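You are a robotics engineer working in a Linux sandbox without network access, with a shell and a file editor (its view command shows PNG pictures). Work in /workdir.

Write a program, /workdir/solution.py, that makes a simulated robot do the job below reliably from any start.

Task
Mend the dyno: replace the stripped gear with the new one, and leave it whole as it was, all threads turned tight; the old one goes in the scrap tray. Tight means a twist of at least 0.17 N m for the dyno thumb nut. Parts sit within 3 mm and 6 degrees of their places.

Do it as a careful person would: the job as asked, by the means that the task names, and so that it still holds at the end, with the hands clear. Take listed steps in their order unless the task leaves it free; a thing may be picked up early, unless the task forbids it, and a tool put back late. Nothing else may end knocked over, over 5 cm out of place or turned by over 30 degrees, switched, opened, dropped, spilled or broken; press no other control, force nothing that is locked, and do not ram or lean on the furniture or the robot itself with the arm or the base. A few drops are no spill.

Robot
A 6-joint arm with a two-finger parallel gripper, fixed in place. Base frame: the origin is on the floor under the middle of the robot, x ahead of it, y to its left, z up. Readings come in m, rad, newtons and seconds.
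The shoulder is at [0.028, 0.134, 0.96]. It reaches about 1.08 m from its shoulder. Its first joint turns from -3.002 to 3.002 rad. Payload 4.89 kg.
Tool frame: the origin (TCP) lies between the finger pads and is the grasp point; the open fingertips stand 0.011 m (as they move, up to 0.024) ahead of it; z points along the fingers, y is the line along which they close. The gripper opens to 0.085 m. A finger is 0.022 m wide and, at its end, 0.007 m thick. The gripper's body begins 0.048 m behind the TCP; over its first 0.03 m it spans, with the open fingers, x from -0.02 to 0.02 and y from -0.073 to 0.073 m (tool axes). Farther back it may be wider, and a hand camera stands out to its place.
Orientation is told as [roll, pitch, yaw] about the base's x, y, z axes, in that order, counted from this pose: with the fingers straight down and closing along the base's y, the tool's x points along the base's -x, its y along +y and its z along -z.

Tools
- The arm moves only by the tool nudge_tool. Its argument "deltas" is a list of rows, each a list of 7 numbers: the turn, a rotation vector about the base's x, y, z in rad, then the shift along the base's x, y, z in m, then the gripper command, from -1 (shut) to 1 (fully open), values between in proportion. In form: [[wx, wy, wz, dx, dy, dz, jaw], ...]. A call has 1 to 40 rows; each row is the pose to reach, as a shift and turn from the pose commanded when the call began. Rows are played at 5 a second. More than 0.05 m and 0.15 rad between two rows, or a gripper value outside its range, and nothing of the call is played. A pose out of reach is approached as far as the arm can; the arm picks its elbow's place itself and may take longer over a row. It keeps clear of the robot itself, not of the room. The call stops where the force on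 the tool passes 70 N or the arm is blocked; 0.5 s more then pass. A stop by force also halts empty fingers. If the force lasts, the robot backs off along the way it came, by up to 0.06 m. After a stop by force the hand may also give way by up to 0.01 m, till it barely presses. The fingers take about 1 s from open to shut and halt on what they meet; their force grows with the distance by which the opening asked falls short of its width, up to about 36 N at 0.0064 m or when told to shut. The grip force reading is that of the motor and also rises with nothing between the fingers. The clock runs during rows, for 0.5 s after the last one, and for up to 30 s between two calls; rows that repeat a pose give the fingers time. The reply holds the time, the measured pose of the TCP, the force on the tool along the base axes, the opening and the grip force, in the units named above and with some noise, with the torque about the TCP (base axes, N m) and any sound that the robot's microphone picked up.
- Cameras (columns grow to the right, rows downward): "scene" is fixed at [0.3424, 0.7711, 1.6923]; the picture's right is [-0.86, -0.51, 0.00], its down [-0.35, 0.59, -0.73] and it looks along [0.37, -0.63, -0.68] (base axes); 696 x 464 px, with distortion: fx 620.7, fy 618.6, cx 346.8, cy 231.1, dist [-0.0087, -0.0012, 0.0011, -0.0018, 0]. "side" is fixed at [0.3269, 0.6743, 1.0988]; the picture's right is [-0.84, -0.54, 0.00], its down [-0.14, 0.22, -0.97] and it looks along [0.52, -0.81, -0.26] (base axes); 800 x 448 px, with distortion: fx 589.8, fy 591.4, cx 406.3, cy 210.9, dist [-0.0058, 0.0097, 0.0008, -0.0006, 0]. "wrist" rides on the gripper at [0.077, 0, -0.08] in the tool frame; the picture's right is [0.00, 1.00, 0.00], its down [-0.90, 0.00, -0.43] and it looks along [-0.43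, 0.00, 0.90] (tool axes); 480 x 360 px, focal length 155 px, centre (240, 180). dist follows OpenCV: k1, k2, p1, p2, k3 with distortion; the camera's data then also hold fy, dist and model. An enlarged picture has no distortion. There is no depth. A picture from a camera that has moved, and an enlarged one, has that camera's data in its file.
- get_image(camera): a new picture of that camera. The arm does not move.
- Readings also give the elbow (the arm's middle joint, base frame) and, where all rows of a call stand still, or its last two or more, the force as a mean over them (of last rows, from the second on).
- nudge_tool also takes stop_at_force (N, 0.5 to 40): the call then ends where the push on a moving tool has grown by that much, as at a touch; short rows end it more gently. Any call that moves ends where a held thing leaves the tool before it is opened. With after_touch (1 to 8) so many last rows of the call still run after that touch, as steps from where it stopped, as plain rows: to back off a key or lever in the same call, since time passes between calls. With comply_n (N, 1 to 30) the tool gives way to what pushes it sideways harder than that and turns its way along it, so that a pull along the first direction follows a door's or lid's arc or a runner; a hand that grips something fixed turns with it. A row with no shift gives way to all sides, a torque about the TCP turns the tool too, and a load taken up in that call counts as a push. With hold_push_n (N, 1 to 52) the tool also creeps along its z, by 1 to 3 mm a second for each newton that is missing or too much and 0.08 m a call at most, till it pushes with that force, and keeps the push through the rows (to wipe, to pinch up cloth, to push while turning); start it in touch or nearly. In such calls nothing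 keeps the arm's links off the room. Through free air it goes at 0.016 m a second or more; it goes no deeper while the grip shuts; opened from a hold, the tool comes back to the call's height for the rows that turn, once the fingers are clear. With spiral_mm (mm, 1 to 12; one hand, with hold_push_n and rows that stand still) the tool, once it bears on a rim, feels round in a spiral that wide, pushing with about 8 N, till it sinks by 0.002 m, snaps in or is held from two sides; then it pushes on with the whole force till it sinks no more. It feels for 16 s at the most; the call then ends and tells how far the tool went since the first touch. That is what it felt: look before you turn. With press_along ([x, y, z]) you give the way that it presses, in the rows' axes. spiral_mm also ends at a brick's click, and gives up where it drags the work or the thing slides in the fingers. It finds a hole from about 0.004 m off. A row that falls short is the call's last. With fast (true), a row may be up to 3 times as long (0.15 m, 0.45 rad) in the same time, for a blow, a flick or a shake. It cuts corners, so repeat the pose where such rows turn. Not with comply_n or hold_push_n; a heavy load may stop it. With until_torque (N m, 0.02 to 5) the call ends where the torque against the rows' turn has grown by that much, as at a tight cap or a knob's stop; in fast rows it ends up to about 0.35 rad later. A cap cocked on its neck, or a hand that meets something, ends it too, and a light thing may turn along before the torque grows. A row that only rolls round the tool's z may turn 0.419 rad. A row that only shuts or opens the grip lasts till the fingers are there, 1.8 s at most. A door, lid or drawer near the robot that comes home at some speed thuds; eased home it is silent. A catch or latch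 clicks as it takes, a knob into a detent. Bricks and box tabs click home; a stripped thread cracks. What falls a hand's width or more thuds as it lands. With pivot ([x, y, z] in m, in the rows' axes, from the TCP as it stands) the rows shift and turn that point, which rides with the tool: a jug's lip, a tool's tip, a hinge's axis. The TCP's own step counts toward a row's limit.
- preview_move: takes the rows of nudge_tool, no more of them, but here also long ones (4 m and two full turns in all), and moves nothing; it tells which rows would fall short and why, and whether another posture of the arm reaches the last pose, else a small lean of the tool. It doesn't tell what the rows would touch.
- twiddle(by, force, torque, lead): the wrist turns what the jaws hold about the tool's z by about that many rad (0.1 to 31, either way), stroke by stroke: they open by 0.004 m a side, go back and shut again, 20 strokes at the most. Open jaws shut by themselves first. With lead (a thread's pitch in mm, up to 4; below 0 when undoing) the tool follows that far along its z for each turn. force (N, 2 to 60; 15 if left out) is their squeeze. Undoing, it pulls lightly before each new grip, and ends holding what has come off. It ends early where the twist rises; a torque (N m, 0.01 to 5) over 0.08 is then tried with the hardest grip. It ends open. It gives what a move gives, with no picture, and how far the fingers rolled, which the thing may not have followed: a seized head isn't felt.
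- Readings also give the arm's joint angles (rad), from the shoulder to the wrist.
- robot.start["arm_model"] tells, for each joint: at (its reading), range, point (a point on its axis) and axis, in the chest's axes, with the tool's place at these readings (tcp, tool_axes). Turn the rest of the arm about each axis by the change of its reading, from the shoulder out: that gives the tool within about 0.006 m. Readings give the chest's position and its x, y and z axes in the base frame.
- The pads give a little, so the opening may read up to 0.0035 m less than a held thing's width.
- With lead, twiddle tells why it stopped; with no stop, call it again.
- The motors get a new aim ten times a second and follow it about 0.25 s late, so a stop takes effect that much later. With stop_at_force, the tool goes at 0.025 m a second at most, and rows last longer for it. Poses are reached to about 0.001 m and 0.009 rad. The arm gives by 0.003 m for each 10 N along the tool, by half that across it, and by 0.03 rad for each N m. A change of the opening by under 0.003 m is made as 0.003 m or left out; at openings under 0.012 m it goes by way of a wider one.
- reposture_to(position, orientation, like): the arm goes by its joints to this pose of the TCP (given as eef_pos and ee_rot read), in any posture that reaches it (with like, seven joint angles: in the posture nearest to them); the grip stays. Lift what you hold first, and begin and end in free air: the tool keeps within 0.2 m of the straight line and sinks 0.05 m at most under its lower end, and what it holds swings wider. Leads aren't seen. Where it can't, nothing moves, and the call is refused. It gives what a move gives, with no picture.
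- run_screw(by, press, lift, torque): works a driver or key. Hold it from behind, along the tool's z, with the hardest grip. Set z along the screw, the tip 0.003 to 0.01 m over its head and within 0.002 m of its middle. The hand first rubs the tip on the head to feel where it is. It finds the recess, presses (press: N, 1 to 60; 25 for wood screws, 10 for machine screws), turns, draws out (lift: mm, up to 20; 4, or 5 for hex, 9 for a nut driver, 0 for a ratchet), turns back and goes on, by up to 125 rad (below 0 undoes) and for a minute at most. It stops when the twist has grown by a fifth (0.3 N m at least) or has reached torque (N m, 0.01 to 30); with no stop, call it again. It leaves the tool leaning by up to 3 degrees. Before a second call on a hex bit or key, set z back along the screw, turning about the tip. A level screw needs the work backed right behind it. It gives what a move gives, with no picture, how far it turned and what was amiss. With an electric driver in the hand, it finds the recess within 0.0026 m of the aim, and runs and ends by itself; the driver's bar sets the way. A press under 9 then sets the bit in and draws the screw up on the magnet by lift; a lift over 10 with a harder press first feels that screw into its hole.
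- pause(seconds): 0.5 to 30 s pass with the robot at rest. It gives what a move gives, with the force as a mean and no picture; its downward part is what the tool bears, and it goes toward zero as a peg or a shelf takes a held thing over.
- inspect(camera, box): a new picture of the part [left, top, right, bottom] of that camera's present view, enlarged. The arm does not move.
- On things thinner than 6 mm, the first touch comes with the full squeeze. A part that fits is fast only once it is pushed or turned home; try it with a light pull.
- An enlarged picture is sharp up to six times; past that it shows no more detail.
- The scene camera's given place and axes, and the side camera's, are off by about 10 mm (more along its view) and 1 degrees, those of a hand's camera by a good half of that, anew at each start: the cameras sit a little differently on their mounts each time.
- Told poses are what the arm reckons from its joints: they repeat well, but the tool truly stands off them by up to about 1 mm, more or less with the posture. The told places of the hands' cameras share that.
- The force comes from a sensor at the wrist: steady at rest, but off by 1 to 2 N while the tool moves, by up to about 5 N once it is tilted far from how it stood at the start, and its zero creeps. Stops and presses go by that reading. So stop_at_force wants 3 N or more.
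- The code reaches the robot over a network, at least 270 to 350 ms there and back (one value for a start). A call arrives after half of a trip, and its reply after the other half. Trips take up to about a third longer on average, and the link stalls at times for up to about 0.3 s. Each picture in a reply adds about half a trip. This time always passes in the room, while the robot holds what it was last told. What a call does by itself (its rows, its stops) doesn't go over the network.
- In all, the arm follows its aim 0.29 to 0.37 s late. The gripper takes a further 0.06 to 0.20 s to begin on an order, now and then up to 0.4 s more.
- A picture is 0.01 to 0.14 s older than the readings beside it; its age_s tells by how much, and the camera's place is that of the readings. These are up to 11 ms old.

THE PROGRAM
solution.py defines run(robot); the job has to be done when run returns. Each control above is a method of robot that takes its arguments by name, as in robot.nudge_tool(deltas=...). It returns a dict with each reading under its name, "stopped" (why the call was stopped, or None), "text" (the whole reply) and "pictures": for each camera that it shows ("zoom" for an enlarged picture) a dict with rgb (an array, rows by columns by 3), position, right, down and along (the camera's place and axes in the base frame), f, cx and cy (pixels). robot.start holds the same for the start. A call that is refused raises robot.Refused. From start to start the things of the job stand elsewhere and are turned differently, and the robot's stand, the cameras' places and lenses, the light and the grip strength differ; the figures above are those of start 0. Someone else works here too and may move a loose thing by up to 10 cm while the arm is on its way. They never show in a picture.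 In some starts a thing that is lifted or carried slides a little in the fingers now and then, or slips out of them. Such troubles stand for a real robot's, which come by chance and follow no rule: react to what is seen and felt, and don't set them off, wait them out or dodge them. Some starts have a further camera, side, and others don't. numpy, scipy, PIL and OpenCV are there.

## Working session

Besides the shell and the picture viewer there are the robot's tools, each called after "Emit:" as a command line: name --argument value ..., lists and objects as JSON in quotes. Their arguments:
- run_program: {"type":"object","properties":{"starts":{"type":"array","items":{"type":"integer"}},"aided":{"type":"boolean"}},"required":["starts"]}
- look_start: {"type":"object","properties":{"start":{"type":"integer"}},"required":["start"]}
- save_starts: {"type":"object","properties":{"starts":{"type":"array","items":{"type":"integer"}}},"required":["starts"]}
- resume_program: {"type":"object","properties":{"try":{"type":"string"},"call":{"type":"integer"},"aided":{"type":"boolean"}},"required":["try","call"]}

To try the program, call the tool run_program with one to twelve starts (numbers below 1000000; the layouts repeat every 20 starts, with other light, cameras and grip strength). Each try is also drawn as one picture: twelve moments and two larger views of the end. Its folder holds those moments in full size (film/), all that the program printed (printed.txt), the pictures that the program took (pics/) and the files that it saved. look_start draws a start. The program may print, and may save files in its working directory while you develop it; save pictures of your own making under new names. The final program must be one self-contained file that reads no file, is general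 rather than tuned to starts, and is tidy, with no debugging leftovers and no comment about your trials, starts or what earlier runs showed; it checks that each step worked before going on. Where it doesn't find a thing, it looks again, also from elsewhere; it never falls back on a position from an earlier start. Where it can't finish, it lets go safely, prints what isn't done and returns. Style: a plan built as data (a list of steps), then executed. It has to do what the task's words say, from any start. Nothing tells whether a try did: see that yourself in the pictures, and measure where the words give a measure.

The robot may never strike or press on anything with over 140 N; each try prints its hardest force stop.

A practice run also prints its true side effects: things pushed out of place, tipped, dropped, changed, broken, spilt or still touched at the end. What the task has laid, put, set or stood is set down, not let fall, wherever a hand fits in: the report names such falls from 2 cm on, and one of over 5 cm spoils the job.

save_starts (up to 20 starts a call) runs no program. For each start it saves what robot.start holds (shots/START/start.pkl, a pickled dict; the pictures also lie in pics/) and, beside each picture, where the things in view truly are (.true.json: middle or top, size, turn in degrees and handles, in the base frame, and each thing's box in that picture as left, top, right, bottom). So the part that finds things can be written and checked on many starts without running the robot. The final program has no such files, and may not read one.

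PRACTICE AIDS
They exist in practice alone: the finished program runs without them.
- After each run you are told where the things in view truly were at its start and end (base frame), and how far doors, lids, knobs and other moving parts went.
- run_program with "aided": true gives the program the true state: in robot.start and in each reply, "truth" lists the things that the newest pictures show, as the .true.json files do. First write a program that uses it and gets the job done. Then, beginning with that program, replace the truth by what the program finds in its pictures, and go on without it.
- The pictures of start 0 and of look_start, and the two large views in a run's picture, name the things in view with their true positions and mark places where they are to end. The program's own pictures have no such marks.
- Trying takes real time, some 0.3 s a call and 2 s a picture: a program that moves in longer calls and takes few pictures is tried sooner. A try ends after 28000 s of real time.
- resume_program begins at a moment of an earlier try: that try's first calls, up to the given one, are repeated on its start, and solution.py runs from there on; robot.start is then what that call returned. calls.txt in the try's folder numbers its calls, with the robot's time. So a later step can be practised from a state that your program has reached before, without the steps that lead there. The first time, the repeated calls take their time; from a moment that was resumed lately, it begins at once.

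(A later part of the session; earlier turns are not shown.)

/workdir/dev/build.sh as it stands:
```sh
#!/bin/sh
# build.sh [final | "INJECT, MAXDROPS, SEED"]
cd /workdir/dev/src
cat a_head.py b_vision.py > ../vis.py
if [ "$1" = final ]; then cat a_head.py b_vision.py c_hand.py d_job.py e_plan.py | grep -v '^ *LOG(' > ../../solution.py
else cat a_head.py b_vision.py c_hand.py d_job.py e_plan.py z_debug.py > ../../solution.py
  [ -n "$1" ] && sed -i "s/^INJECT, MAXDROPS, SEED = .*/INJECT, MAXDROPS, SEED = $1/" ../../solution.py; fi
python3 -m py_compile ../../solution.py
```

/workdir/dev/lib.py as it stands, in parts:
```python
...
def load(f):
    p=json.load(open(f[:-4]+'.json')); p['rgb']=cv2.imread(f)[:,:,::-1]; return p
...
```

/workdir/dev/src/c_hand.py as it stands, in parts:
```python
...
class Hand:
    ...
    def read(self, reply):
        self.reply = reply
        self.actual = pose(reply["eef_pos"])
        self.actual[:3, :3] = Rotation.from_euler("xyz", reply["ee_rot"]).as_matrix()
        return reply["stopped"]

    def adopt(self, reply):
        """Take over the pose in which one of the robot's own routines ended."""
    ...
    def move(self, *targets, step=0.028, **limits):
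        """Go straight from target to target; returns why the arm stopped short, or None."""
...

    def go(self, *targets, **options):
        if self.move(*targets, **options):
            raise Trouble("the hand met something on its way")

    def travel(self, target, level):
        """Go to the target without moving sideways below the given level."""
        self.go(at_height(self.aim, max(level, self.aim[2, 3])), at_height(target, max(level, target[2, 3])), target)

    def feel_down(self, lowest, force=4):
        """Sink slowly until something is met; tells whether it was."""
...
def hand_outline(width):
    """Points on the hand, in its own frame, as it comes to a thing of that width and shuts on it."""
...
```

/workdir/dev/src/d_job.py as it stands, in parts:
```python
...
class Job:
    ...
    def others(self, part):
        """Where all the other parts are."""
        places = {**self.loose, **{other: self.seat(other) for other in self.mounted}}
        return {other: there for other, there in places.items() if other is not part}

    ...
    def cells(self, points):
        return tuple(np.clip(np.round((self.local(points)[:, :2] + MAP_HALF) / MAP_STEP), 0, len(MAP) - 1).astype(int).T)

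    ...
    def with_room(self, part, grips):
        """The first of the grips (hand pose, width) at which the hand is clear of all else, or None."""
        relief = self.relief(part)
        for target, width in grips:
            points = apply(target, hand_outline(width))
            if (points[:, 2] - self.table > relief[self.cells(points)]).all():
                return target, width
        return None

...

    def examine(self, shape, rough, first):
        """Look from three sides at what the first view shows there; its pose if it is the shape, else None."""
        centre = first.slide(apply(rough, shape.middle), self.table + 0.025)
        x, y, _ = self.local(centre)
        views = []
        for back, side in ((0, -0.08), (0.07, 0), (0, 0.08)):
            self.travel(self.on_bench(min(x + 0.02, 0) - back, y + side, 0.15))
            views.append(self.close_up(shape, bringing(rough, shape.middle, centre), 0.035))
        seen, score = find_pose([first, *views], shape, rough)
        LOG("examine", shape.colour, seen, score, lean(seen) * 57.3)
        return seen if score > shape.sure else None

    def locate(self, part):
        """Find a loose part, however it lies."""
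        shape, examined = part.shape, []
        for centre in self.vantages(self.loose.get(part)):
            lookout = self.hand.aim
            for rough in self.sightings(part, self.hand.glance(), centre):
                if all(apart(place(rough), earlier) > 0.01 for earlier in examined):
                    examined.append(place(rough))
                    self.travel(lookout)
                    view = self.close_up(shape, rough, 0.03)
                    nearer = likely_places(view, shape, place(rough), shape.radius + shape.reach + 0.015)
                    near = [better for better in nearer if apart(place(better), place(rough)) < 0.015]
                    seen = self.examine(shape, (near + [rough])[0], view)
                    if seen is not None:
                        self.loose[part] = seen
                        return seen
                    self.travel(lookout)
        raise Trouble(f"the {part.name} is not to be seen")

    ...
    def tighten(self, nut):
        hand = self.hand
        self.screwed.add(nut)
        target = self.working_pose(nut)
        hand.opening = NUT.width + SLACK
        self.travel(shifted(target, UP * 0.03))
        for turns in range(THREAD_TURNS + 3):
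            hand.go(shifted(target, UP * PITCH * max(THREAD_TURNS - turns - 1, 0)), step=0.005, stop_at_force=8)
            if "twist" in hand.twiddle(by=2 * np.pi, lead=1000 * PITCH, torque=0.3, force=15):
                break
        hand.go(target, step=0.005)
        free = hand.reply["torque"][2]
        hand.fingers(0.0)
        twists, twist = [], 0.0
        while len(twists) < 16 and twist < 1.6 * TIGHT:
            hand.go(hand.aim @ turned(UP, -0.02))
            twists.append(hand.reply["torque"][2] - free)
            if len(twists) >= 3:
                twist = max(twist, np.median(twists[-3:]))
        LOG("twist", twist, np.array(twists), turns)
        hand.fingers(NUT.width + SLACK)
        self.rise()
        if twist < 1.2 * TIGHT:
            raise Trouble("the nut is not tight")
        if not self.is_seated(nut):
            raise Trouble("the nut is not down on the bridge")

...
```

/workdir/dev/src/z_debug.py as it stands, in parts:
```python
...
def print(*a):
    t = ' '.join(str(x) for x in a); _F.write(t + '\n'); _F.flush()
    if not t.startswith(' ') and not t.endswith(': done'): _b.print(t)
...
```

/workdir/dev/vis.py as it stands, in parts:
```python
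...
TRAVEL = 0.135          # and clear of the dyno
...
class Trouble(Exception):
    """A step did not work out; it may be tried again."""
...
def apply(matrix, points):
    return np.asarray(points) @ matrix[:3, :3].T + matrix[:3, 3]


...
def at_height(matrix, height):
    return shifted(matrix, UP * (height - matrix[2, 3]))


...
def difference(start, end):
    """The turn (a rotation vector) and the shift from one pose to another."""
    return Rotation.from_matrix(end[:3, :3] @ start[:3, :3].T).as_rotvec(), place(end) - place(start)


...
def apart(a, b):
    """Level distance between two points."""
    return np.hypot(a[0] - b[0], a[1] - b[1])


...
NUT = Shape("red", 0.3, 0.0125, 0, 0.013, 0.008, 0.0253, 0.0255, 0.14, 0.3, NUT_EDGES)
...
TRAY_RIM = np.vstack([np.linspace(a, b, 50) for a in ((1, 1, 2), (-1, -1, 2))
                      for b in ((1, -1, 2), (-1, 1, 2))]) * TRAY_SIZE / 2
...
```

```bash
cd /workdir; grep -v "T \(new\|brass\|bear\|strip\|dyno leaf\|scrap\)" runs/021_start6/dbg.txt | cut -c1-170 | sed -n 8,62p; sed -n '89,96p;129,140p' runs/021_start6/log.txt | cut -c1-280
```

```text
find the new gear: done
    #54 inject [-26.25  65.   120.  ]
take off the first nut: it slipped out of the fingers
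    #54 trouble
        T dyno thumb nut [0.28, 0.14, 0.006] -142.0 180 [0.0, 0.013]
        T dyno thumb nut [0.765, -0.02, 0.818] -90.0 0 [0.811, 0.824]
        T hand <699.2 110.5 841.3|-0.003 -0.002 0.002> 348.2
    #69 examine red <651.1 -171.3 748.1|1.370 0.024 1.320> 0.061 78.494
    #69 truth 199 0 [0.765, -0.02, 0.818]
    #78 examine red <739.1 -180.0 756.3|1.623 0.001 -0.408> 0.030 92.994
    #78 truth 181 0 [0.765, -0.02, 0.818]
    #88 examine red <764.7 -19.8 810.9|0.027 0.015 -2.122> 0.291 1.743
    #88 truth 1 0 [0.765, -0.02, 0.818]
    #88 right <764.4 -19.8 836.0|-0.000 0.000 -0.028> 0.025
    #94 inject [-26.09 -65.03 120.22]
take off the first nut: it slipped out of the fingers
    #94 trouble
        T dyno thumb nut [0.28, 0.14, 0.006] -142.0 180 [0.0, 0.013]
        T dyno thumb nut [0.765, -0.02, 0.818] -91.0 0 [0.811, 0.824]
        T hand <699.1 -19.8 840.9|0.002 0.004 -0.028> 441.0
    #109 examine red <647.1 -174.4 749.8|1.175 0.127 1.240> 0.069 67.518
    #109 truth 202 0 [0.765, -0.02, 0.818]
    #118 examine red <710.2 -282.9 756.2|1.240 0.025 1.315> 0.083 71.048
    #118 truth 275 0 [0.765, -0.02, 0.818]
    #128 examine red <765.0 -19.8 810.5|-0.029 -0.013 0.992> 0.345 1.847
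    #128 truth 1 0 [0.765, -0.02, 0.818]
    #128 right <764.7 -19.7 835.6|-0.003 0.000 -0.055> 0.025
take off the first nut: the hand met something on its way
    #134 trouble
        T dyno thumb nut [0.28, 0.14, 0.006] -142.0 180 [0.0, 0.013]
        T dyno thumb nut [0.765, -0.02, 0.818] -93.0 0 [0.811, 0.824]
        T hand <763.0 -19.9 841.3|0.000 0.005 -0.056> 531.4
take off the first nut: it slipped out of the fingers
    #136 trouble
        T dyno thumb nut [0.28, 0.14, 0.006] -142.0 180 [0.0, 0.013]
        T dyno thumb nut [0.765, -0.02, 0.818] -94.0 0 [0.811, 0.824]
        T hand <711.5 -19.9 856.5|0.004 -0.005 -0.056> 534.0
    #141 seated nut at the arrow's tip [-3.44  1.41  0.  ] 0.071
    #153 examine red <650.5 -172.3 748.6|1.335 -0.055 1.209> 0.065 76.510
    #153 truth 200 0 [0.765, -0.02, 0.818]
    #162 examine red <709.2 -283.1 757.3|1.235 0.016 1.297> 0.091 70.772
    #162 truth 276 0 [0.765, -0.02, 0.818]
    #172 examine red <764.3 -19.7 811.3|-0.002 0.028 -3.124> 0.329 1.615
    #172 truth 2 0 [0.765, -0.02, 0.818]
    #172 right <764.1 -19.8 836.5|0.002 0.000 0.018> 0.025
take off the first nut: it slipped out of the fingers
    #178 trouble
        T dyno thumb nut [0.28, 0.14, 0.006] -142.0 180 [0.0, 0.013]
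        T dyno thumb nut [0.765, -0.02, 0.818] -89.0 0 [0.811, 0.824]
        T hand <719.1 -19.8 859.9|0.000 -0.003 0.019> 624.1
    #183 seated nut at the arrow's tip [-2.15 -0.89  0.  ] 0.051
    #195 examine red <650.0 -172.8 749.9|1.328 -0.018 1.248> 0.067 76.072
    #195 truth 200 0 [0.765, -0.02, 0.818]
    #204 examine red <711.1 -281.2 758.0|1.067 -0.459 1.543> 0.093 64.350
    #204 truth 273 0 [0.765, -0.02, 0.818]
89 430 nud 8x[  0.     0.     0.   -39.97  18.05 110.     1.  ]  -> p[0.7244, 0.0451, 0.9996] r[0.002, 0.003, -0.007] F[0.0, -0.2, 0.2] T[0.06, -0.01, -0.02] w0.0851 ff0  
90 get_image {'camera': 'wrist'}
91 433 nud 9x[  -0.      0.     -0.03   40.22  -65.08 -133.7    -0.04]  -> p[0.7645, -0.0196, 0.8659] r[0.0, 0.002, -0.03] F[0.4, -0.1, 1.1] T[0.0, 0.05, -0.01] w0.0412 ff0  
92 437 nud 12x[  0.     0.     0.     0.     0.   -30.    -0.04] {'stop_at_force': 6} -> p[0.7645, -0.0196, 0.8363] r[0.0, 0.002, -0.03] F[0.2, 0.3, 0.5] T[-0.05, 0.04, -0.03] w0.0412 ff0  
93 439 nud 3x[ 0.  0.  0.  0.  0.  0. -1.]  -> p[0.7645, -0.0199, 0.8364] r[-0.002, 0.002, -0.03] F[-0.2, -1.1, 1.2] T[-0.13, 0.0, -0.02] w0.0252 ff36  
94 441 nud 6x[  0.    -0.     0.   -65.31   0.09   4.76  -0.27]  -> p[0.6991, -0.0198, 0.8409] r[0.002, 0.004, -0.028] F[0.3, 0.1, 0.6] T[0.01, 0.05, 0.0] w0.0000 ff0 INJECTED: the held thing left the tool 
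95 get_image {'camera': 'scene'}
96 444 nud 3x[ 0.    0.    0.    0.    0.    0.   -0.04]  -> p[0.699, -0.0197, 0.8408] r[0.002, 0.004, -0.028] F[0.5, 0.5, 0.7] T[-0.04, 0.08, 0.0] w0.0409 ff0  
129 521 nud 8x[  0.     0.     0.   -40.02 -11.36 110.     1.  ]  -> p[0.7239, 0.0449, 0.999] r[-0.002, 0.0, -0.007] F[0.7, 0.4, 0.6] T[-0.02, 0.09, 0.0] w0.0851 ff0  
130 get_image {'camera': 'wrist'}
131 524 nud 9x[  -0.      0.     -0.05   40.5   -65.   -134.11   -0.04]  -> p[0.7642, -0.02, 0.865] r[-0.002, -0.002, -0.057] F[0.3, 0.2, 1.1] T[-0.02, 0.01, -0.01] w0.0417 ff0  
132 527 nud 12x[  0.     0.     0.     0.     0.   -30.    -0.04] {'stop_at_force': 6} -> p[0.7646, -0.02, 0.8353] r[-0.002, -0.002, -0.057] F[0.4, 0.4, 1.2] T[-0.04, 0.06, -0.03] w0.0417 ff0  
133 530 nud 3x[ 0.  0.  0.  0.  0.  0. -1.]  -> p[0.7646, -0.0197, 0.8353] r[0.0, -0.002, -0.057] F[0.2, 0.3, 1.4] T[0.1, 0.12, -0.02] w0.0249 ff36  
134 531 nud 24x[   0.01    0.03    0.05 -139.91  195.17  -40.06   -1.  ]  -> p[0.763, -0.0199, 0.8413] r[0.0, 0.005, -0.056] F[-0.6, 1.2, 3.0] T[-0.1, 0.2, -0.04] w0.0249 ff36 row 6: the force on the tool passed its limit at 70 N (the r 
135 get_image {'camera': 'scene'}
136 534 nud 24x[   0.      0.02    0.05 -138.18  195.33  -45.77   -1.  ]  -> p[0.7115, -0.0199, 0.8565] r[0.004, -0.005, -0.056] F[0.2, 0.2, 0.8] T[0.0, 0.04, -0.02] w0.0000 ff29 row 7: the held thing left the tool 
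137 get_image {'camera': 'scene'}
138 537 nud 3x[ 0.    0.    0.    0.    0.    0.   -0.04]  -> p[0.7115, -0.0199, 0.8565] r[0.002, -0.003, -0.056] F[0.3, 0.2, 0.8] T[0.0, 0.04, -0.03] w0.0412 ff0  
139 538 nud 2x[ 0.    0.    0.    0.    0.   18.2  -0.04]  -> p[0.7116, -0.0198, 0.8746] r[0.002, -0.003, -0.056] F[0.3, 0.3, 0.5] T[-0.02, 0.06, -0.03] w0.0412 ff0  
140 541 nud 9x[ -0.     0.01   0.05  52.82 130.1   10.     0.41]  -> p[0.764, 0.1099, 0.8845] r[-0.002, 0.0, -0.007] F[0.1, 0.0, 1.1] T[0.04, 0.02, -0.02] w0.0605 ff0  
```

```bash
cd /workdir; grep -n "twi" runs/021_start9/log.txt | cut -c1-330 | sed -n 13,22p; grep twist runs/021_start9/dbg.txt runs/021_start0/dbg.txt runs/021_start2/dbg.txt| cut -c1-200; grep -n "twi" runs/021_start0/log.txt | cut -c1-330 | tail -4; grep -h "0.1[0-3][0-9] [0-9.]*$" runs/021_start5/dbg.txt | grep examine | cut -c1-120; grep "T scrap\|T dyno leaf" runs/021_start5/dbg.txt | sort -u
```

```text
95:95 656 twi  {'by': -6.283185307179586, 'lead': -1.0, 'force': 30} -> p[0.8149, 0.0295, 0.8484] r[0.005, -0.007, 0.007] F[0.2, -0.3, -0.6] T[0.06, 0.05, 0.0] w0.0249 ff36 it has come off its thread and is still held fingers rolled: -6.283
288:288 1170 twi  {'by': 6.283185307179586, 'lead': 1.0, 'torque': 0.3, 'force': 15} -> p[0.815, 0.1595, 0.8409] r[0.002, 0.0, 0.0] F[0.9, -0.3, 0.3] T[0.07, 0.13, -0.01] w0.0381 ff0  fingers rolled: 6.283
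290:290 1201 twi  {'by': 6.283185307179586, 'lead': 1.0, 'torque': 0.3, 'force': 15} -> p[0.815, 0.1595, 0.8392] r[0.004, -0.007, 0.004] F[0.4, -0.4, 0.3] T[0.1, 0.06, 0.0] w0.0381 ff0  fingers rolled: 6.283
292:292 1233 twi  {'by': 6.283185307179586, 'lead': 1.0, 'torque': 0.3, 'force': 15} -> p[0.8146, 0.1594, 0.8388] r[-0.007, -0.003, 0.003] F[0.5, -0.2, 0.2] T[0.05, 0.08, 0.0] w0.0381 ff0  fingers rolled: 6.283
294:294 1264 twi  {'by': 6.283185307179586, 'lead': 1.0, 'torque': 0.3, 'force': 15} -> p[0.815, 0.1596, 0.8379] r[-0.005, -0.005, 0.0] F[0.0, 0.1, 0.4] T[0.01, 0.01, 0.01] w0.0381 ff0  fingers rolled: 6.283
296:296 1296 twi  {'by': 6.283185307179586, 'lead': 1.0, 'torque': 0.3, 'force': 15} -> p[0.8147, 0.1595, 0.8372] r[0.005, -0.005, 0.005] F[0.4, -0.2, 0.6] T[0.05, 0.07, -0.01] w0.0381 ff0  fingers rolled: 6.283
298:298 1329 twi  {'by': 6.283185307179586, 'lead': 1.0, 'torque': 0.3, 'force': 15} -> p[0.8148, 0.1597, 0.8355] r[0.002, -0.004, -1.859] F[0.6, 0.0, 0.2] T[0.02, 0.09, 0.0] w0.0381 ff0 the twist at the wrist rose to the torque asked for fingers rolled: 5.585
322:322 1380 twi  {'by': 6.283185307179586, 'lead': 1.0, 'torque': 0.3, 'force': 15} -> p[0.8145, 0.1596, 0.8412] r[0.0, -0.002, -0.365] F[0.8, 0.2, 0.4] T[0.0, 0.12, 0.01] w0.0381 ff0 the twist at the wrist rose to the torque asked for fingers rolled: 0.14
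360:360 1486 twi  {'by': 6.283185307179586, 'lead': 1.0, 'torque': 0.3, 'force': 15} -> p[0.8147, 0.0294, 0.8415] r[0.009, 0.005, 0.003] F[0.7, 0.1, 0.3] T[0.0, 0.1, 0.0] w0.0381 ff0  fingers rolled: 6.283
362:362 1518 twi  {'by': 6.283185307179586, 'lead': 1.0, 'torque': 0.3, 'force': 15} -> p[0.8146, 0.0297, 0.84] r[-0.004, -0.005, -0.002] F[0.7, 0.2, 0.3] T[-0.02, 0.1, 0.01] w0.0381 ff0  fingers rolled: 6.283
runs/021_start9/dbg.txt:    #316 twist 0.090 [0.04 0.03 0.04 0.04 0.04 0.04 0.04 0.04 0.06 0.03 0.06 0.05 0.03 0.09 0.02 0.09] 5
runs/021_start9/dbg.txt:    #330 twist 0.290 [0.16 0.21 0.25 0.29 0.12 0.32] 0
runs/021_start9/dbg.txt:    #379 twist 0.300 [0.26 0.18 0.18 0.3  0.31] 6
runs/021_start0/dbg.txt:    #344 twist 0.320 [0.32 0.35 0.3 ] 6
runs/021_start0/dbg.txt:    #402 twist 0.200 [0.08 0.08 0.11 0.06 0.09 0.11 0.06 0.04 0.14 0.09 0.08 0.22 0.2  0.16 0.16 0.18] 5
runs/021_start0/dbg.txt:    #416 twist 0.280 [0.15 0.12 0.22 0.26 0.28 0.28] 0
runs/021_start2/dbg.txt:    #307 twist 0.290 [0.22 0.24 0.25 0.34 0.29] 6
runs/021_start2/dbg.txt:    #365 twist 0.260 [0.11 0.18 0.12 0.17 0.12 0.1  0.2  0.11 0.1  0.11 0.14 0.19 0.22 0.24 0.26 0.27] 5
380:380 1642 twi  {'by': 6.283185307179586, 'lead': 1.0, 'torque': 0.3, 'force': 15} -> p[0.8149, 0.0303, 0.8378] r[-0.005, -0.003, 0.002] F[-0.9, -0.3, 0.1] T[0.07, -0.14, 0.01] w0.0378 ff0  fingers rolled: 6.283
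382:382 1674 twi  {'by': 6.283185307179586, 'lead': 1.0, 'torque': 0.3, 'force': 15} -> p[0.8153, 0.0301, 0.8362] r[-0.005, -0.005, 0.002] F[-1.4, -0.3, 0.3] T[0.05, -0.2, 0.02] w0.0378 ff0  fingers rolled: 6.283
384:384 1714 twi  {'by': 6.283185307179586, 'lead': 1.0, 'torque': 0.3, 'force': 15} -> p[0.815, 0.0299, 0.8353] r[0.002, 0.0, 0.237] F[-0.9, -0.4, -0.3] T[0.06, -0.14, 0.01] w0.0371 ff0 the twist at the wrist rose to the torque asked for fingers rolled: 5.934
408:408 1766 twi  {'by': 6.283185307179586, 'lead': 1.0, 'torque': 0.3, 'force': 15} -> p[0.8149, 0.0301, 0.8415] r[-0.003, 0.002, 0.501] F[-1.4, -0.4, 0.4] T[0.07, -0.22, 0.02] w0.0390 ff0 the twist at the wrist rose to the torque asked for fingers rolled: 0.454
    #226 examine red <735.2 -248.9 751.7|1.242 -0.042 1.528> 0.134 71.168
    #262 examine red <743.4 -252.0 765.6|2.016 -0.051 -1.711> 0.114 115.477
    #315 examine red <735.3 -249.0 751.2|1.229 -0.043 1.522> 0.139 70.462
    #342 examine red <742.1 -250.4 768.2|2.040 -0.058 -1.697> 0.109 116.856
    #395 examine red <735.8 -250.3 749.8|1.223 -0.063 1.533> 0.137 70.104
    #422 examine red <740.6 -176.9 749.3|1.105 0.014 1.433> 0.111 63.314
    #475 examine red <736.2 -249.7 749.1|1.228 -0.041 1.528> 0.132 70.399
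    #502 examine red <739.4 -175.5 751.1|1.112 -0.081 1.489> 0.105 63.791
    #555 examine red <735.4 -250.8 750.4|1.236 -0.057 1.551> 0.129 70.882
        T dyno leaflet [0.938, -0.039, 0.883] -87.0 0 [0.74, 1.027]
        T scrap tray [0.697, -0.209, 0.754] -94.0 0 [0.74, 0.768]
```

```bash
cd /workdir; cp solution.py dev/sol_021.py; cat > solution.py <<'E'
import numpy as np
from scipy.spatial.transform import Rotation as R
def run(robot):
    s=robot.start
    r=robot.pause(seconds=0.5)
    print(r['eef_pos'], r['ee_rot'], r['joint angles'] if 'joint angles' in r else list(r))
    p0=np.array(r['eef_pos']); R0=R.from_euler('xyz',r['ee_rot'])
    def row(p,e): return [*(R.from_euler('xyz',e)*R0.inv()).as_rotvec(),*(np.array(p)-p0),0.0]
    for e in ([0,.873,1.1],[0,.873,0],[0,-.873,0],[0,.7,1.1]):
        rows=[row([.716,.35,.875],e),row([.716,.35,.765],e)]
        q=robot.preview_move(deltas=[[float(v) for v in x] for x in rows])
        print(e,{k:v for k,v in q.items() if k!='pictures'})
    e=[0,.873,1.1]
    a=np.array(row([.716,.35,.875],e))
    q=robot.nudge_tool(deltas=[[float(v) for v in a*k/11] for k in range(1,12)]+[[float(v) for v in a]])
    print(q['text'],q['stopped'])
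E
```

```text
(no output)
```

Emit:
resume_program --try "021_start12" --call 70 --aided true

```text
start 12: the program ran to its end; ended at 373 s after 6 calls; force stops 0; side effects: none; picture: runs/022_start12/film.png
truly, at the start (base frame, m): new gear middle [0.636, 0.153, 0.749], turned -49.0 degrees; brass flywheel middle [0.765, 0.125, 0.792], turned -90.0 degrees; bearing bridge middle [0.765, 0.145, 0.807], turned -90.0 degrees; dyno thumb nut middle [0.765, 0.21, 0.818], turned -90.0 degrees; dyno thumb nut middle [0.765, 0.08, 0.818], turned -90.0 degrees; stripped gear middle [0.765, 0.159, 0.792], turned -90.0 degrees; scrap tray inside top [0.844, -0.098, 0.744], turned -88.0 degrees
truly, at the end (base frame, m): new gear middle [0.636, 0.153, 0.749], turned -49.0 degrees; brass flywheel middle [0.765, 0.125, 0.792], turned -90.0 degrees; bearing bridge middle [0.765, 0.145, 0.807], turned -90.0 degrees; dyno thumb nut middle [0.71, 0.339, 0.746], turned -27.0 degrees; dyno thumb nut middle [0.765, 0.08, 0.818], turned -90.0 degrees; stripped gear middle [0.765, 0.159, 0.792], turned -90.0 degrees; scrap tray inside top [0.844, -0.098, 0.744], turned -88.0 degrees; dyno leaflet middle [0.956, 0.201, 0.883], turned -90.0 degrees
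foot_top_z': [0.811, 0.824]}, {'name': 'stripped gear', 'centre': [0.765, 0.159, 0.792], 'size': [0.046, 0.046, 0.019], 'yaw': -90.0, 'tilt': 0, 'foot_top_z': [0.783, 0.802]}, {'name': 'scrap tray inside', 'top': [0.844, -0.098, 0.744], 'size': [0.11, 0.09], 'yaw': -88.0}, {'name': 'dyno leaflet', 'centre': [0.956, 0.201, 0.883], 'size': [0.42, 0.145, 0.287], 'yaw': -90.0, 'tilt': 0, 'foot_top_z': [0.74, 1.027]}, {'name': 'scrap tray', 'centre': [0.844, -0.098, 0.754], 'size': [0.12, 0.1, 0.028], 'yaw': -88.0, 'tilt': 0, 'foot_top_z': [0.74, 0.768]}]}
[0, 0.7, 1.1] {'stopped': None, 'text': 'every row is in reach', 'every row is in reach': '', 'truth': [{'name': 'new gear', 'centre': [0.636, 0.153, 0.749], 'size': [0.046, 0.046, 0.019], 'yaw': -49.0, 'tilt': 0, 'foot_top_z': [0.74, 0.759]}, {'name': 'brass flywheel', 'centre': [0.765, 0.125, 0.792], 'size': [0.047, 0.047, 0.019], 'yaw': -90.0, 'tilt': 0, 'foot_top_z': [0.783, 0.802]}, {'name': 'bearing bridge', 'centre': [0.765, 0.145, 0.807], 'size': [0.154, 0.024, 0.008], 'yaw': -90.0, 'tilt': 0, 'foot_top_z': [0.803, 0.812]}, {'name': 'dyno thumb nut', 'centre': [0.71, 0.339, 0.746], 'size': [0.025, 0.025, 0.013], 'yaw': -27.0, 'tilt': 180, 'foot_top_z': [0.74, 0.753]}, {'name': 'dyno thumb nut', 'centre': [0.765, 0.08, 0.818], 'size': [0.025, 0.025, 0.013], 'yaw': -90.0, 'tilt': 0, 'foot_top_z': [0.811, 0.824]}, {'name': 'stripped gear', 'centre': [0.765, 0.159, 0.792], 'size': [0.046, 0.046, 0.019], 'yaw': -90.0, 'tilt': 0, 'foot_top_z': [0.783, 0.802]}, {'name': 'scrap tray inside', 'top': [0.844, -0.098, 0.744], 'size': [0.11, 0.09], 'yaw': -88.0}, {'name': 'dyno leaflet', 'centre': [0.956, 0.201, 0.883], 'size': [0.42, 0.145, 0.287], 'yaw': -90.0, 'tilt': 0, 'foot_top_z': [0.74, 1.027]}, {'name': 'scrap tray', 'centre':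 [0.844, -0.098, 0.754], 'size': [0.12, 0.1, 0.028], 'yaw': -88.0, 'tilt': 0, 'foot_top_z': [0.74, 0.768]}]}
time: 372.9
eef_pos: [0.7154, 0.334, 0.8842]
ee_rot: [-0.045, 0.812, 0.991]
wrist_force: [1.7, -1.7, 0.8]
torque: [0.27, 0.16, -0.2]
gripper_width: 0.0428
finger_force: 0.0
joint angles: [0.429, 1.354, 0.0, 0.052, 0.698, 2.009, -0.417]
elbow: [0.4351, 0.1788, 1.0511]
out of reach, approached as far as the arm can: row 11 (row 11: joint 3 at its end (1 is at the shoulder); short by 0.018 m and 0.105 rad)
joints allow a turn about the tool's z of: [3.491, -2.618]
chest position: [0.0001, 0.0001, 0.9602]
chest axes: [[1.0, 0.0001, 0.0], [-0.0001, 1.0, 0.0], [0.0, 0.0, 1.0]] None
```

```bash
cd /workdir; sed "s/'truth'.*//" runs/022_start12/printed.txt | cut -c1-900 | head -8; grep -l "out of reach" runs/0*/calls.txt runs/0*/printed.txt 2>/dev/null | head; head -3 runs/021_start12/calls.txt | cut -c1-200
```

```text
[0.725, 0.1446, 1.0006] [-0.004, 0.0, -0.004] [0.017, 0.459, 0.0, 1.367, 1.824, 1.574, 0.021]
[0, 0.873, 1.1] {'stopped': None, 'text': 'would fall short: row 1, 2 (row 1: joint 3 at its end (1 is at the shoulder); short by 0.018 m and 0.105 rad; no clear posture reaches the last pose from here; it does with the tool turned by [0.105, -0.192, 0.14] rad about the base axes)', 'would fall short': 'row 1, 2 (row 1: joint 3 at its end (1 is at the shoulder); short by 0.018 m and 0.105 rad; no clear posture reaches the last pose from here; it does with the tool turned by [0.105, -0.192, 0.14] rad about the base axes)', 
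[0, 0.873, 0] {'stopped': None, 'text': 'would fall short: row 1, 2 (row 1: joint 3 at its end (1 is at the shoulder); short by 0.033 m and 0.122 rad; no clear posture reaches the last pose from here; it does with the tool turned by [0.244, -0.367, -0.279] rad about the base axes)', 'would fall short': 'row 1, 2 (row 1: joint 3 at its end (1 is at the shoulder); short by 0.033 m and 0.122 rad; no clear posture reaches the last pose from here; it does with the tool turned by [0.244, -0.367, -0.279] rad about the base axes)', 
[0, -0.873, 0] {'stopped': None, 'text': 'every row is in reach', 'every row is in reach': '', 
[0, 0.7, 1.1] {'stopped': None, 'text': 'every row is in reach', 'every row is in reach': '', 
time: 372.9
eef_pos: [0.7154, 0.334, 0.8842]
ee_rot: [-0.045, 0.812, 0.991]
runs/022_start12/printed.txt
1 0.2 s get_image
2 0.6 s get_image
3 4.6 s nudge_tool
```

```bash
cd /workdir; sed -n '298,331p' runs/021_start9/log.txt | cut -c1-230 | sed 's/\[ */[/g; s/  */ /g'; echo; sed -n '346,366p' runs/021_start2/log.txt | cut -c1-290 | sed 's/\[ */[/g; s/  */ /g'
```

```text
298 1329 twi {'by': 6.283185307179586, 'lead': 1.0, 'torque': 0.3, 'force': 15} -> p[0.8148, 0.1597, 0.8355] r[0.002, -0.004, -1.859] F[0.6, 0.0, 0.2] T[0.02, 0.09, 0.0] w0.0381 ff0 the twist at the wrist rose to the torque asked
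299 1333 nud 15x[0. 0. 1.86 -0.25 -0.43 1.2 -0.1 ] -> p[0.8149, 0.1592, 0.8367] r[0.001, -0.004, -0.002] F[0.8, 0.3, 0.3] T[-0.01, 0.12, 0.0] w0.0381 ff0 
300 1335 nud 3x[0. 0. 0. 0. 0. 0. -1.] -> p[0.8149, 0.1593, 0.8369] r[0.001, -0.004, -0.002] F[0.6, 0.5, 0.6] T[0.09, 0.09, 0.0] w0.0255 ff36 
301 1336 nud 2x[0. 0. -0.02 0. 0. 0. -1. ] -> p[0.8149, 0.1593, 0.8369] r[0.002, -0.003, -0.019] F[1.1, 0.1, 0.3] T[0.04, 0.15, 0.04] w0.0255 ff36 
302 1338 nud 2x[0. 0. -0.02 0. 0. 0. -1. ] -> p[0.8149, 0.1593, 0.8369] r[0.002, -0.003, -0.035] F[0.7, -0.3, 0.8] T[0.05, 0.11, 0.03] w0.0255 ff36 
303 1339 nud 2x[0. 0. -0.02 0. 0. 0. -1. ] -> p[0.8149, 0.1593, 0.8369] r[0.002, -0.003, -0.059] F[0.6, -0.2, 0.5] T[0.06, 0.14, 0.04] w0.0255 ff36 
304 1341 nud 2x[0. 0. -0.02 0. 0. 0. -1. ] -> p[0.8149, 0.1593, 0.8369] r[0.002, -0.003, -0.077] F[0.3, -0.5, 0.2] T[0.09, 0.07, 0.04] w0.0255 ff36 
305 1342 nud 2x[0. 0. -0.02 0. 0. 0. -1. ] -> p[0.8149, 0.1593, 0.8369] r[0.002, -0.003, -0.094] F[0.7, -0.5, 0.2] T[0.08, 0.12, 0.04] w0.0255 ff35 
306 1343 nud 2x[0. 0. -0.02 0. 0. 0. -1. ] -> p[0.8149, 0.1593, 0.8369] r[0.004, -0.002, -0.121] F[1.1, 0.3, 0.2] T[-0.09, 0.13, 0.04] w0.0255 ff35 
307 1345 nud 2x[0. 0. -0.02 0. 0. 0. -1. ] -> p[0.8149, 0.1593, 0.8368] r[0.002, -0.002, -0.136] F[0.5, -0.3, 0.3] T[0.04, 0.08, 0.04] w0.0255 ff36 
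308 1346 nud 2x[0. 0. -0.02 0. 0. 0. -1. ] -> p[0.8149, 0.1593, 0.8368] r[0.002, -0.002, -0.159] F[0.5, -0.3, 0.7] T[0.05, 0.09, 0.04] w0.0255 ff36 
309 1348 nud 2x[0. 0. -0.02 0. 0. 0. -1. ] -> p[0.8149, 0.1593, 0.8368] r[0.002, -0.002, -0.174] F[0.7, -0.1, 0.4] T[0.02, 0.08, 0.06] w0.0255 ff36 
310 1349 nud 2x[0. 0. -0.02 0. 0. 0. -1. ] -> p[0.8149, 0.1593, 0.8368] r[0.002, -0.001, -0.195] F[0.7, -0.3, 0.1] T[0.07, 0.12, 0.03] w0.0255 ff36 
311 1350 nud 2x[0. 0. -0.02 0. 0. 0. -1. ] -> p[0.8149, 0.1593, 0.8368] r[0.001, -0.002, -0.215] F[1.0, 0.6, 0.3] T[-0.02, 0.17, 0.06] w0.0255 ff36 
312 1352 nud 2x[0. 0. -0.02 0. 0. 0. -1. ] -> p[0.8149, 0.1593, 0.8368] r[0.002, -0.002, -0.241] F[0.6, 0.1, 0.4] T[0.11, 0.11, 0.05] w0.0255 ff36 
313 1353 nud 2x[0. 0. -0.02 0. 0. 0. -1. ] -> p[0.8149, 0.1593, 0.8368] r[0.002, -0.002, -0.257] F[0.2, -0.5, 0.4] T[0.14, 0.05, 0.03] w0.0255 ff36 
314 1355 nud 2x[0. 0. -0.02 0. 0. 0. -1. ] -> p[0.8149, 0.1593, 0.8368] r[0.002, -0.002, -0.277] F[0.7, 0.5, 0.4] T[-0.2, 0.03, 0.09] w0.0255 ff36 
315 1356 nud 2x[0. 0. -0.02 0. 0. 0. -1. ] -> p[0.8149, 0.1593, 0.8368] r[0.002, -0.002, -0.295] F[-0.1, -1.4, 1.2] T[0.21, 0.07, 0.02] w0.0255 ff36 
316 1358 nud 2x[0. 0. -0.02 0. 0. 0. -1. ] -> p[0.8149, 0.1593, 0.8368] r[0.0, -0.002, -0.318] F[0.9, 0.0, 0.4] T[-0.21, 0.08, 0.09] w0.0255 ff36 
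317 1360 nud 3x[0. 0. 0. 0. 0. 0. -0.03] -> p[0.8149, 0.1594, 0.8368] r[0.0, -0.002, -0.318] F[0.4, 0.1, 0.4] T[0.01, 0.07, 0.01] w0.0417 ff0 
318 1361 nud 3x[0. 0. 0. 0. 0. 38.5 -0.03] -> p[0.8143, 0.1594, 0.8754] r[0.0, -0.002, -0.318] F[0.7, -0.1, -0.2] T[0.04, 0.11, 0.0] w0.0417 ff0 
319 get_image {'camera': 'scene'}
320 1364 nud 6x[0. 0. 0.32 0.25 -0.13 -8.7 -0.03] -> p[0.8143, 0.1594, 0.8669] r[0.0, 0.0, -0.006] F[0.7, 0.1, 0.4] T[0.01, 0.1, 0.0] w0.0417 ff0 
321 1367 nud 7x[0. 0. 0. 0. 0. -25. -0.03] {'stop_at_force': 8} -> p[0.8144, 0.1595, 0.8411] r[0.0, 0.0, -0.006] F[0.3, -0.3, 0.9] T[0.07, 0.06, 0.0] w0.0417 ff0 
322 1380 twi {'by': 6.283185307179586, 'lead': 1.0, 'torque': 0.3, 'force': 15} -> p[0.8145, 0.1596, 0.8412] r[0.0, -0.002, -0.365] F[0.8, 0.2, 0.4] T[0.0, 0.12, 0.01] w0.0381 ff0 the twist at the wrist rose to the torque asked f
323 1382 nud 4x[0. 0. 0.36 0.05 -0.33 -4.5 -0.1 ] -> p[0.8148, 0.1597, 0.8363] r[0.0, 0.0, 0.0] F[0.3, 0.2, 0.8] T[-0.01, 0.05, 0.01] w0.0381 ff0 
324 1384 nud 3x[0. 0. 0. 0. 0. 0. -1.] -> p[0.8148, 0.1595, 0.8365] r[0.0, 0.0, 0.002] F[-0.1, -1.5, 1.6] T[0.01, 0.17, -0.02] w0.0255 ff36 
325 1385 nud 2x[0. -0. -0.02 0. 0. 0. -1. ] -> p[0.8148, 0.1595, 0.8365] r[0.0, 0.0, -0.009] F[-0.3, 0.0, 0.6] T[0.37, 0.01, 0.17] w0.0255 ff36 
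326 1387 nud 2x[0. -0. -0.02 0. 0. 0. -1. ] -> p[0.8148, 0.1595, 0.8365] r[0.0, 0.0, -0.032] F[1.7, 1.0, 0.7] T[-0.3, 0.07, 0.22] w0.0255 ff35 
327 1388 nud 2x[0. 0. -0.02 0. 0. 0. -1. ] -> p[0.8148, 0.1595, 0.8364] r[0.0, 0.0, -0.05] F[-0.3, -0.2, 1.7] T[0.12, 0.15, 0.26] w0.0255 ff36 
328 1390 nud 2x[0. 0. -0.02 0. 0. 0. -1. ] -> p[0.8148, 0.1595, 0.8364] r[0.002, 0.0, -0.072] F[0.6, -0.4, 0.2] T[-0.16, 0.09, 0.3] w0.0255 ff36 
329 1392 nud 2x[0. 0. -0.02 0. 0. 0. -1. ] -> p[0.8148, 0.1595, 0.8364] r[0.004, 0.0, -0.093] F[-0.8, -0.8, 0.1] T[0.2, 0.11, 0.13] w0.0255 ff36 
330 1393 nud 2x[0. 0. -0.02 0. 0. 0. -1. ] -> p[0.8148, 0.1595, 0.8364] r[0.005, 0.002, -0.112] F[1.6, 0.0, -2.3] T[-0.15, 0.15, 0.33] w0.0255 ff36 
331 1396 nud 3x[0. 0. 0. 0. 0. 0. -0.03] -> p[0.8149, 0.1595, 0.8368] r[-0.004, -0.004, -0.124] F[0.4, 0.0, 0.4] T[0.03, 0.07, -0.01] w0.0417 ff0 

346 1522 nud 2x[-0. 0. 0.01 -0.64 0.49 -0.3 -0.11] {'stop_at_force': 8} -> p[0.8136, 0.1308, 0.8361] r[0.003, 0.0, 0.002] F[1.3, 1.3, -1.3] T[-0.18, 0.19, 0.0] w0.0380 ff0 
347 1560 twi {'by': 6.283185307179586, 'lead': 1.0, 'torque': 0.3, 'force': 15} -> p[0.814, 0.1302, 0.8356] r[0.003, 0.004, 0.281] F[0.0, 0.9, -1.3] T[-0.12, -0.02, 0.0] w0.0376 ff0 the twist at the wrist rose to the torque asked for fingers rolled: 5.864
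348 1562 nud 4x[-0. -0. -0.28 0.56 0.49 1.2 -0.12] -> p[0.8151, 0.1309, 0.837] r[0.004, 0.002, 0.0] F[-0.1, 0.6, -1.0] T[-0.09, -0.02, -0.02] w0.0380 ff0 
349 1564 nud 3x[0. 0. 0. 0. 0. 0. -1.] -> p[0.8151, 0.1305, 0.8371] r[0.002, 0.002, 0.0] F[1.0, -0.3, -1.4] T[-0.48, 0.03, 0.01] w0.0256 ff38 
350 1565 nud 2x[-0. 0. -0.02 0. 0. 0. -1. ] -> p[0.8151, 0.1305, 0.8371] r[0.0, 0.002, -0.012] F[-0.1, -0.2, -1.5] T[0.14, 0.0, 0.09] w0.0256 ff38 
351 1567 nud 2x[-0. 0. -0.02 0. 0. 0. -1. ] -> p[0.8151, 0.1305, 0.837] r[0.002, 0.002, -0.037] F[0.7, 0.4, -1.0] T[-0.31, 0.11, 0.16] w0.0256 ff38 
352 1568 nud 2x[-0. 0. -0.02 0. 0. 0. -1. ] -> p[0.815, 0.1305, 0.837] r[0.002, 0.003, -0.051] F[-0.4, 0.8, -0.6] T[0.13, -0.04, 0.1] w0.0256 ff38 
353 1570 nud 2x[-0. 0. -0.02 0. 0. 0. -1. ] -> p[0.8151, 0.1304, 0.8369] r[0.002, 0.002, -0.077] F[-1.0, 0.8, -0.3] T[-0.09, -0.08, 0.15] w0.0256 ff37 
354 1571 nud 2x[-0. 0. -0.02 0. 0. 0. -1. ] -> p[0.815, 0.1305, 0.8369] r[0.0, -0.002, -0.092] F[-0.6, -0.2, -1.0] T[0.04, -0.12, 0.1] w0.0256 ff38 
355 1572 nud 2x[-0. 0. -0.02 0. 0. 0. -1. ] -> p[0.815, 0.1305, 0.8368] r[0.0, -0.002, -0.112] F[-0.5, -0.4, -0.5] T[0.07, 0.02, 0.08] w0.0256 ff38 
356 1574 nud 2x[-0. 0. -0.02 0. 0. 0. -1. ] -> p[0.8149, 0.1305, 0.8368] r[0.002, -0.002, -0.133] F[0.0, 0.1, -0.8] T[0.01, 0.01, 0.18] w0.0256 ff38 
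357 1575 nud 2x[-0. 0. -0.02 0. 0. 0. -1. ] -> p[0.8149, 0.1304, 0.8367] r[0.002, -0.002, -0.155] F[0.2, 0.4, -0.7] T[-0.23, 0.0, 0.09] w0.0252 ff38 
358 1576 nud 2x[-0. 0. -0.02 0. 0. 0. -1. ] -> p[0.8149, 0.1304, 0.8367] r[0.002, -0.002, -0.176] F[0.5, 1.6, -1.1] T[-0.02, 0.0, 0.08] w0.0252 ff38 
359 1577 nud 2x[-0. 0. -0.02 0. 0. 0. -1. ] -> p[0.8149, 0.1304, 0.8367] r[0.003, -0.002, -0.194] F[0.7, 0.1, -0.9] T[-0.15, 0.12, 0.09] w0.0252 ff38 
360 1579 nud 2x[-0. 0. -0.02 0. 0. 0. -1. ] -> p[0.8149, 0.1304, 0.8367] r[0.002, -0.002, -0.213] F[1.5, 1.2, -1.4] T[-0.36, 0.15, 0.12] w0.0252 ff38 
361 1580 nud 2x[-0. 0. -0.02 0. 0. 0. -1. ] -> p[0.8149, 0.1304, 0.8366] r[0.003, -0.002, -0.238] F[0.3, 1.6, -0.8] T[-0.21, 0.03, 0.17] w0.0248 ff38 
362 1581 nud 2x[-0. 0. -0.02 0. 0. 0. -1. ] -> p[0.8149, 0.1304, 0.8366] r[0.002, 0.0, -0.251] F[1.8, 1.5, -0.8] T[-0.41, 0.17, 0.2] w0.0248 ff38 
363 1583 nud 2x[-0. 0. -0.02 0. 0. 0. -1. ] -> p[0.8149, 0.1304, 0.8366] r[0.002, 0.0, -0.274] F[1.5, 0.5, -1.0] T[-0.23, 0.23, 0.22] w0.0248 ff38 
364 1584 nud 2x[-0. 0. -0.02 0. 0. 0. -1. ] -> p[0.8149, 0.1304, 0.8366] r[0.002, 0.0, -0.29] F[1.9, 1.5, -1.0] T[-0.4, 0.22, 0.24] w0.0248 ff38 
365 1585 nud 2x[-0. 0. -0.02 0. 0. 0. -1. ] -> p[0.8149, 0.1304, 0.8366] r[0.002, 0.0, -0.312] F[0.2, 0.6, -0.3] T[-0.04, 0.14, 0.25] w0.0248 ff38 
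366 1587 nud 3x[0. 0. 0. 0. 0. 0. -0.03] -> p[0.8148, 0.1304, 0.8366] r[0.002, 0.0, -0.325] F[1.4, 0.9, -1.2] T[-0.13, 0.21, -0.01] w0.0412 ff0 
```

```bash
cd /workdir; python3 - <<'E'
def sub(p,a,b):
    s=open(p).read(); assert s.count(a)==1,(p,a,s.count(a)); open(p,'w').write(s.replace(a,b))
H='dev/src/c_hand.py'; J='dev/src/d_job.py'
sub(H,'''        return reply["stopped"]

''','''        return reply["stopped"] or ("out of reach" if "out of reach" in reply.get("text", "") else None)

''')
sub(H,'''    def go(self, *targets, **options):
        if self.move(*targets, **options):
            raise Trouble("the hand met something on its way")
''','''    def go(self, *targets, **options):
        stop = self.move(*targets, **options)
        if stop:
            raise Trouble(f"the hand did not get through ({stop})")

    def reaches(self, *targets):
        rows = [self.row(*difference(self.aim, target)) for target in targets]
        return "fall short" not in self.robot.preview_move(deltas=rows)["text"]
''')
sub(J,'''        """The first of the grips (hand pose, width) at which the hand is clear of all else, or None."""
        relief = self.relief(part)
        for target, width in grips:
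            points = apply(target, hand_outline(width))
            if (points[:, 2] - self.table > relief[self.cells(points)]).all():
                return target, width
''','''        """The first of the grips (hand pose, width) that is in reach and clear of all else, or None."""
        relief = self.relief(part)
        for target, width in grips:
            points = apply(target, hand_outline(width))
            if ((points[:, 2] - self.table > relief[self.cells(points)]).all()
                    and self.hand.reaches(at_height(target, self.table + TRAVEL), target)):
                return target, width
''')
sub(J,'''    def examine(self, shape, rough, first):
        """Look from three sides at what the first view shows there; its pose if it is the shape, else None."""
        centre''','''    def examine(self, part, rough, first):
        """Look from three sides at what the first view shows there; its pose if it is the part, else None."""
        shape = part.shape
        centre''')
sub(J,'''        return seen if score > shape.sure else None
''','''        known = [apply(there, other.shape.points) for other, there in self.others(part).items() if other.shape is shape]
        if self.tray is not None and shape is NUT:
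            known.append(apply(self.tray, TRAY_RIM))
        mistaken = any(apart(points.T, apply(seen, shape.middle)).min() < 0.008 for points in known)
        return seen if score > shape.sure and not mistaken else None
''')
sub(J,"seen = self.examine(shape, (near","seen = self.examine(part, (near")
sub(J,"while len(twists) < 16 and","while len(twists) < 40 and")
E
grep -n "out of reach" runs/0*/printed.txt | wc -l; python3 - <<'E'
import pickle
s=pickle.load(open('/workdir/shots/0/start.pkl','rb')); print(list(s)); print(s.get('text','')[:300])
E
```

```text
1
['stopped', 'text', 'time', 'eef_pos', 'ee_rot', 'wrist_force', 'torque', 'gripper_width', 'finger_force', 'joint angles', 'elbow', 'chest position', 'chest axes', 'pictures', 'arm_model']
time: 0.0
eef_pos: [0.4996, 0.2439, 1.0437]
ee_rot: [0.0, 0.0, 0.0]
wrist_force: [0.0, 0.0, 0.0]
torque: [0.0, 0.0, 0.0]
gripper_width: 0.0851
finger_force: 0.1
joint angles: [0.236, 0.012, 0.0, 1.815, 1.826, 1.571, 0.236]
elbow: [0.0633, 0.0079, 1.3849]
chest position: [-0.0, -0.0, 0.9599]
chest ax
```

```bash
cd /workdir; sed -i 's/reply.get("text", "")/reply["text"]/' dev/src/c_hand.py; dev/build.sh "{'red':0.1,'blue':0.4,'brass':0.5,'white':0.7,'brown':0.6}, 4, 2"; grep -n "^INJECT" solution.py
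```

```text
1234:INJECT, MAXDROPS, SEED = {'red':0.1,'blue':0.4,'brass':0.5,'white':0.7,'brown':0.6}, 4, 2
```

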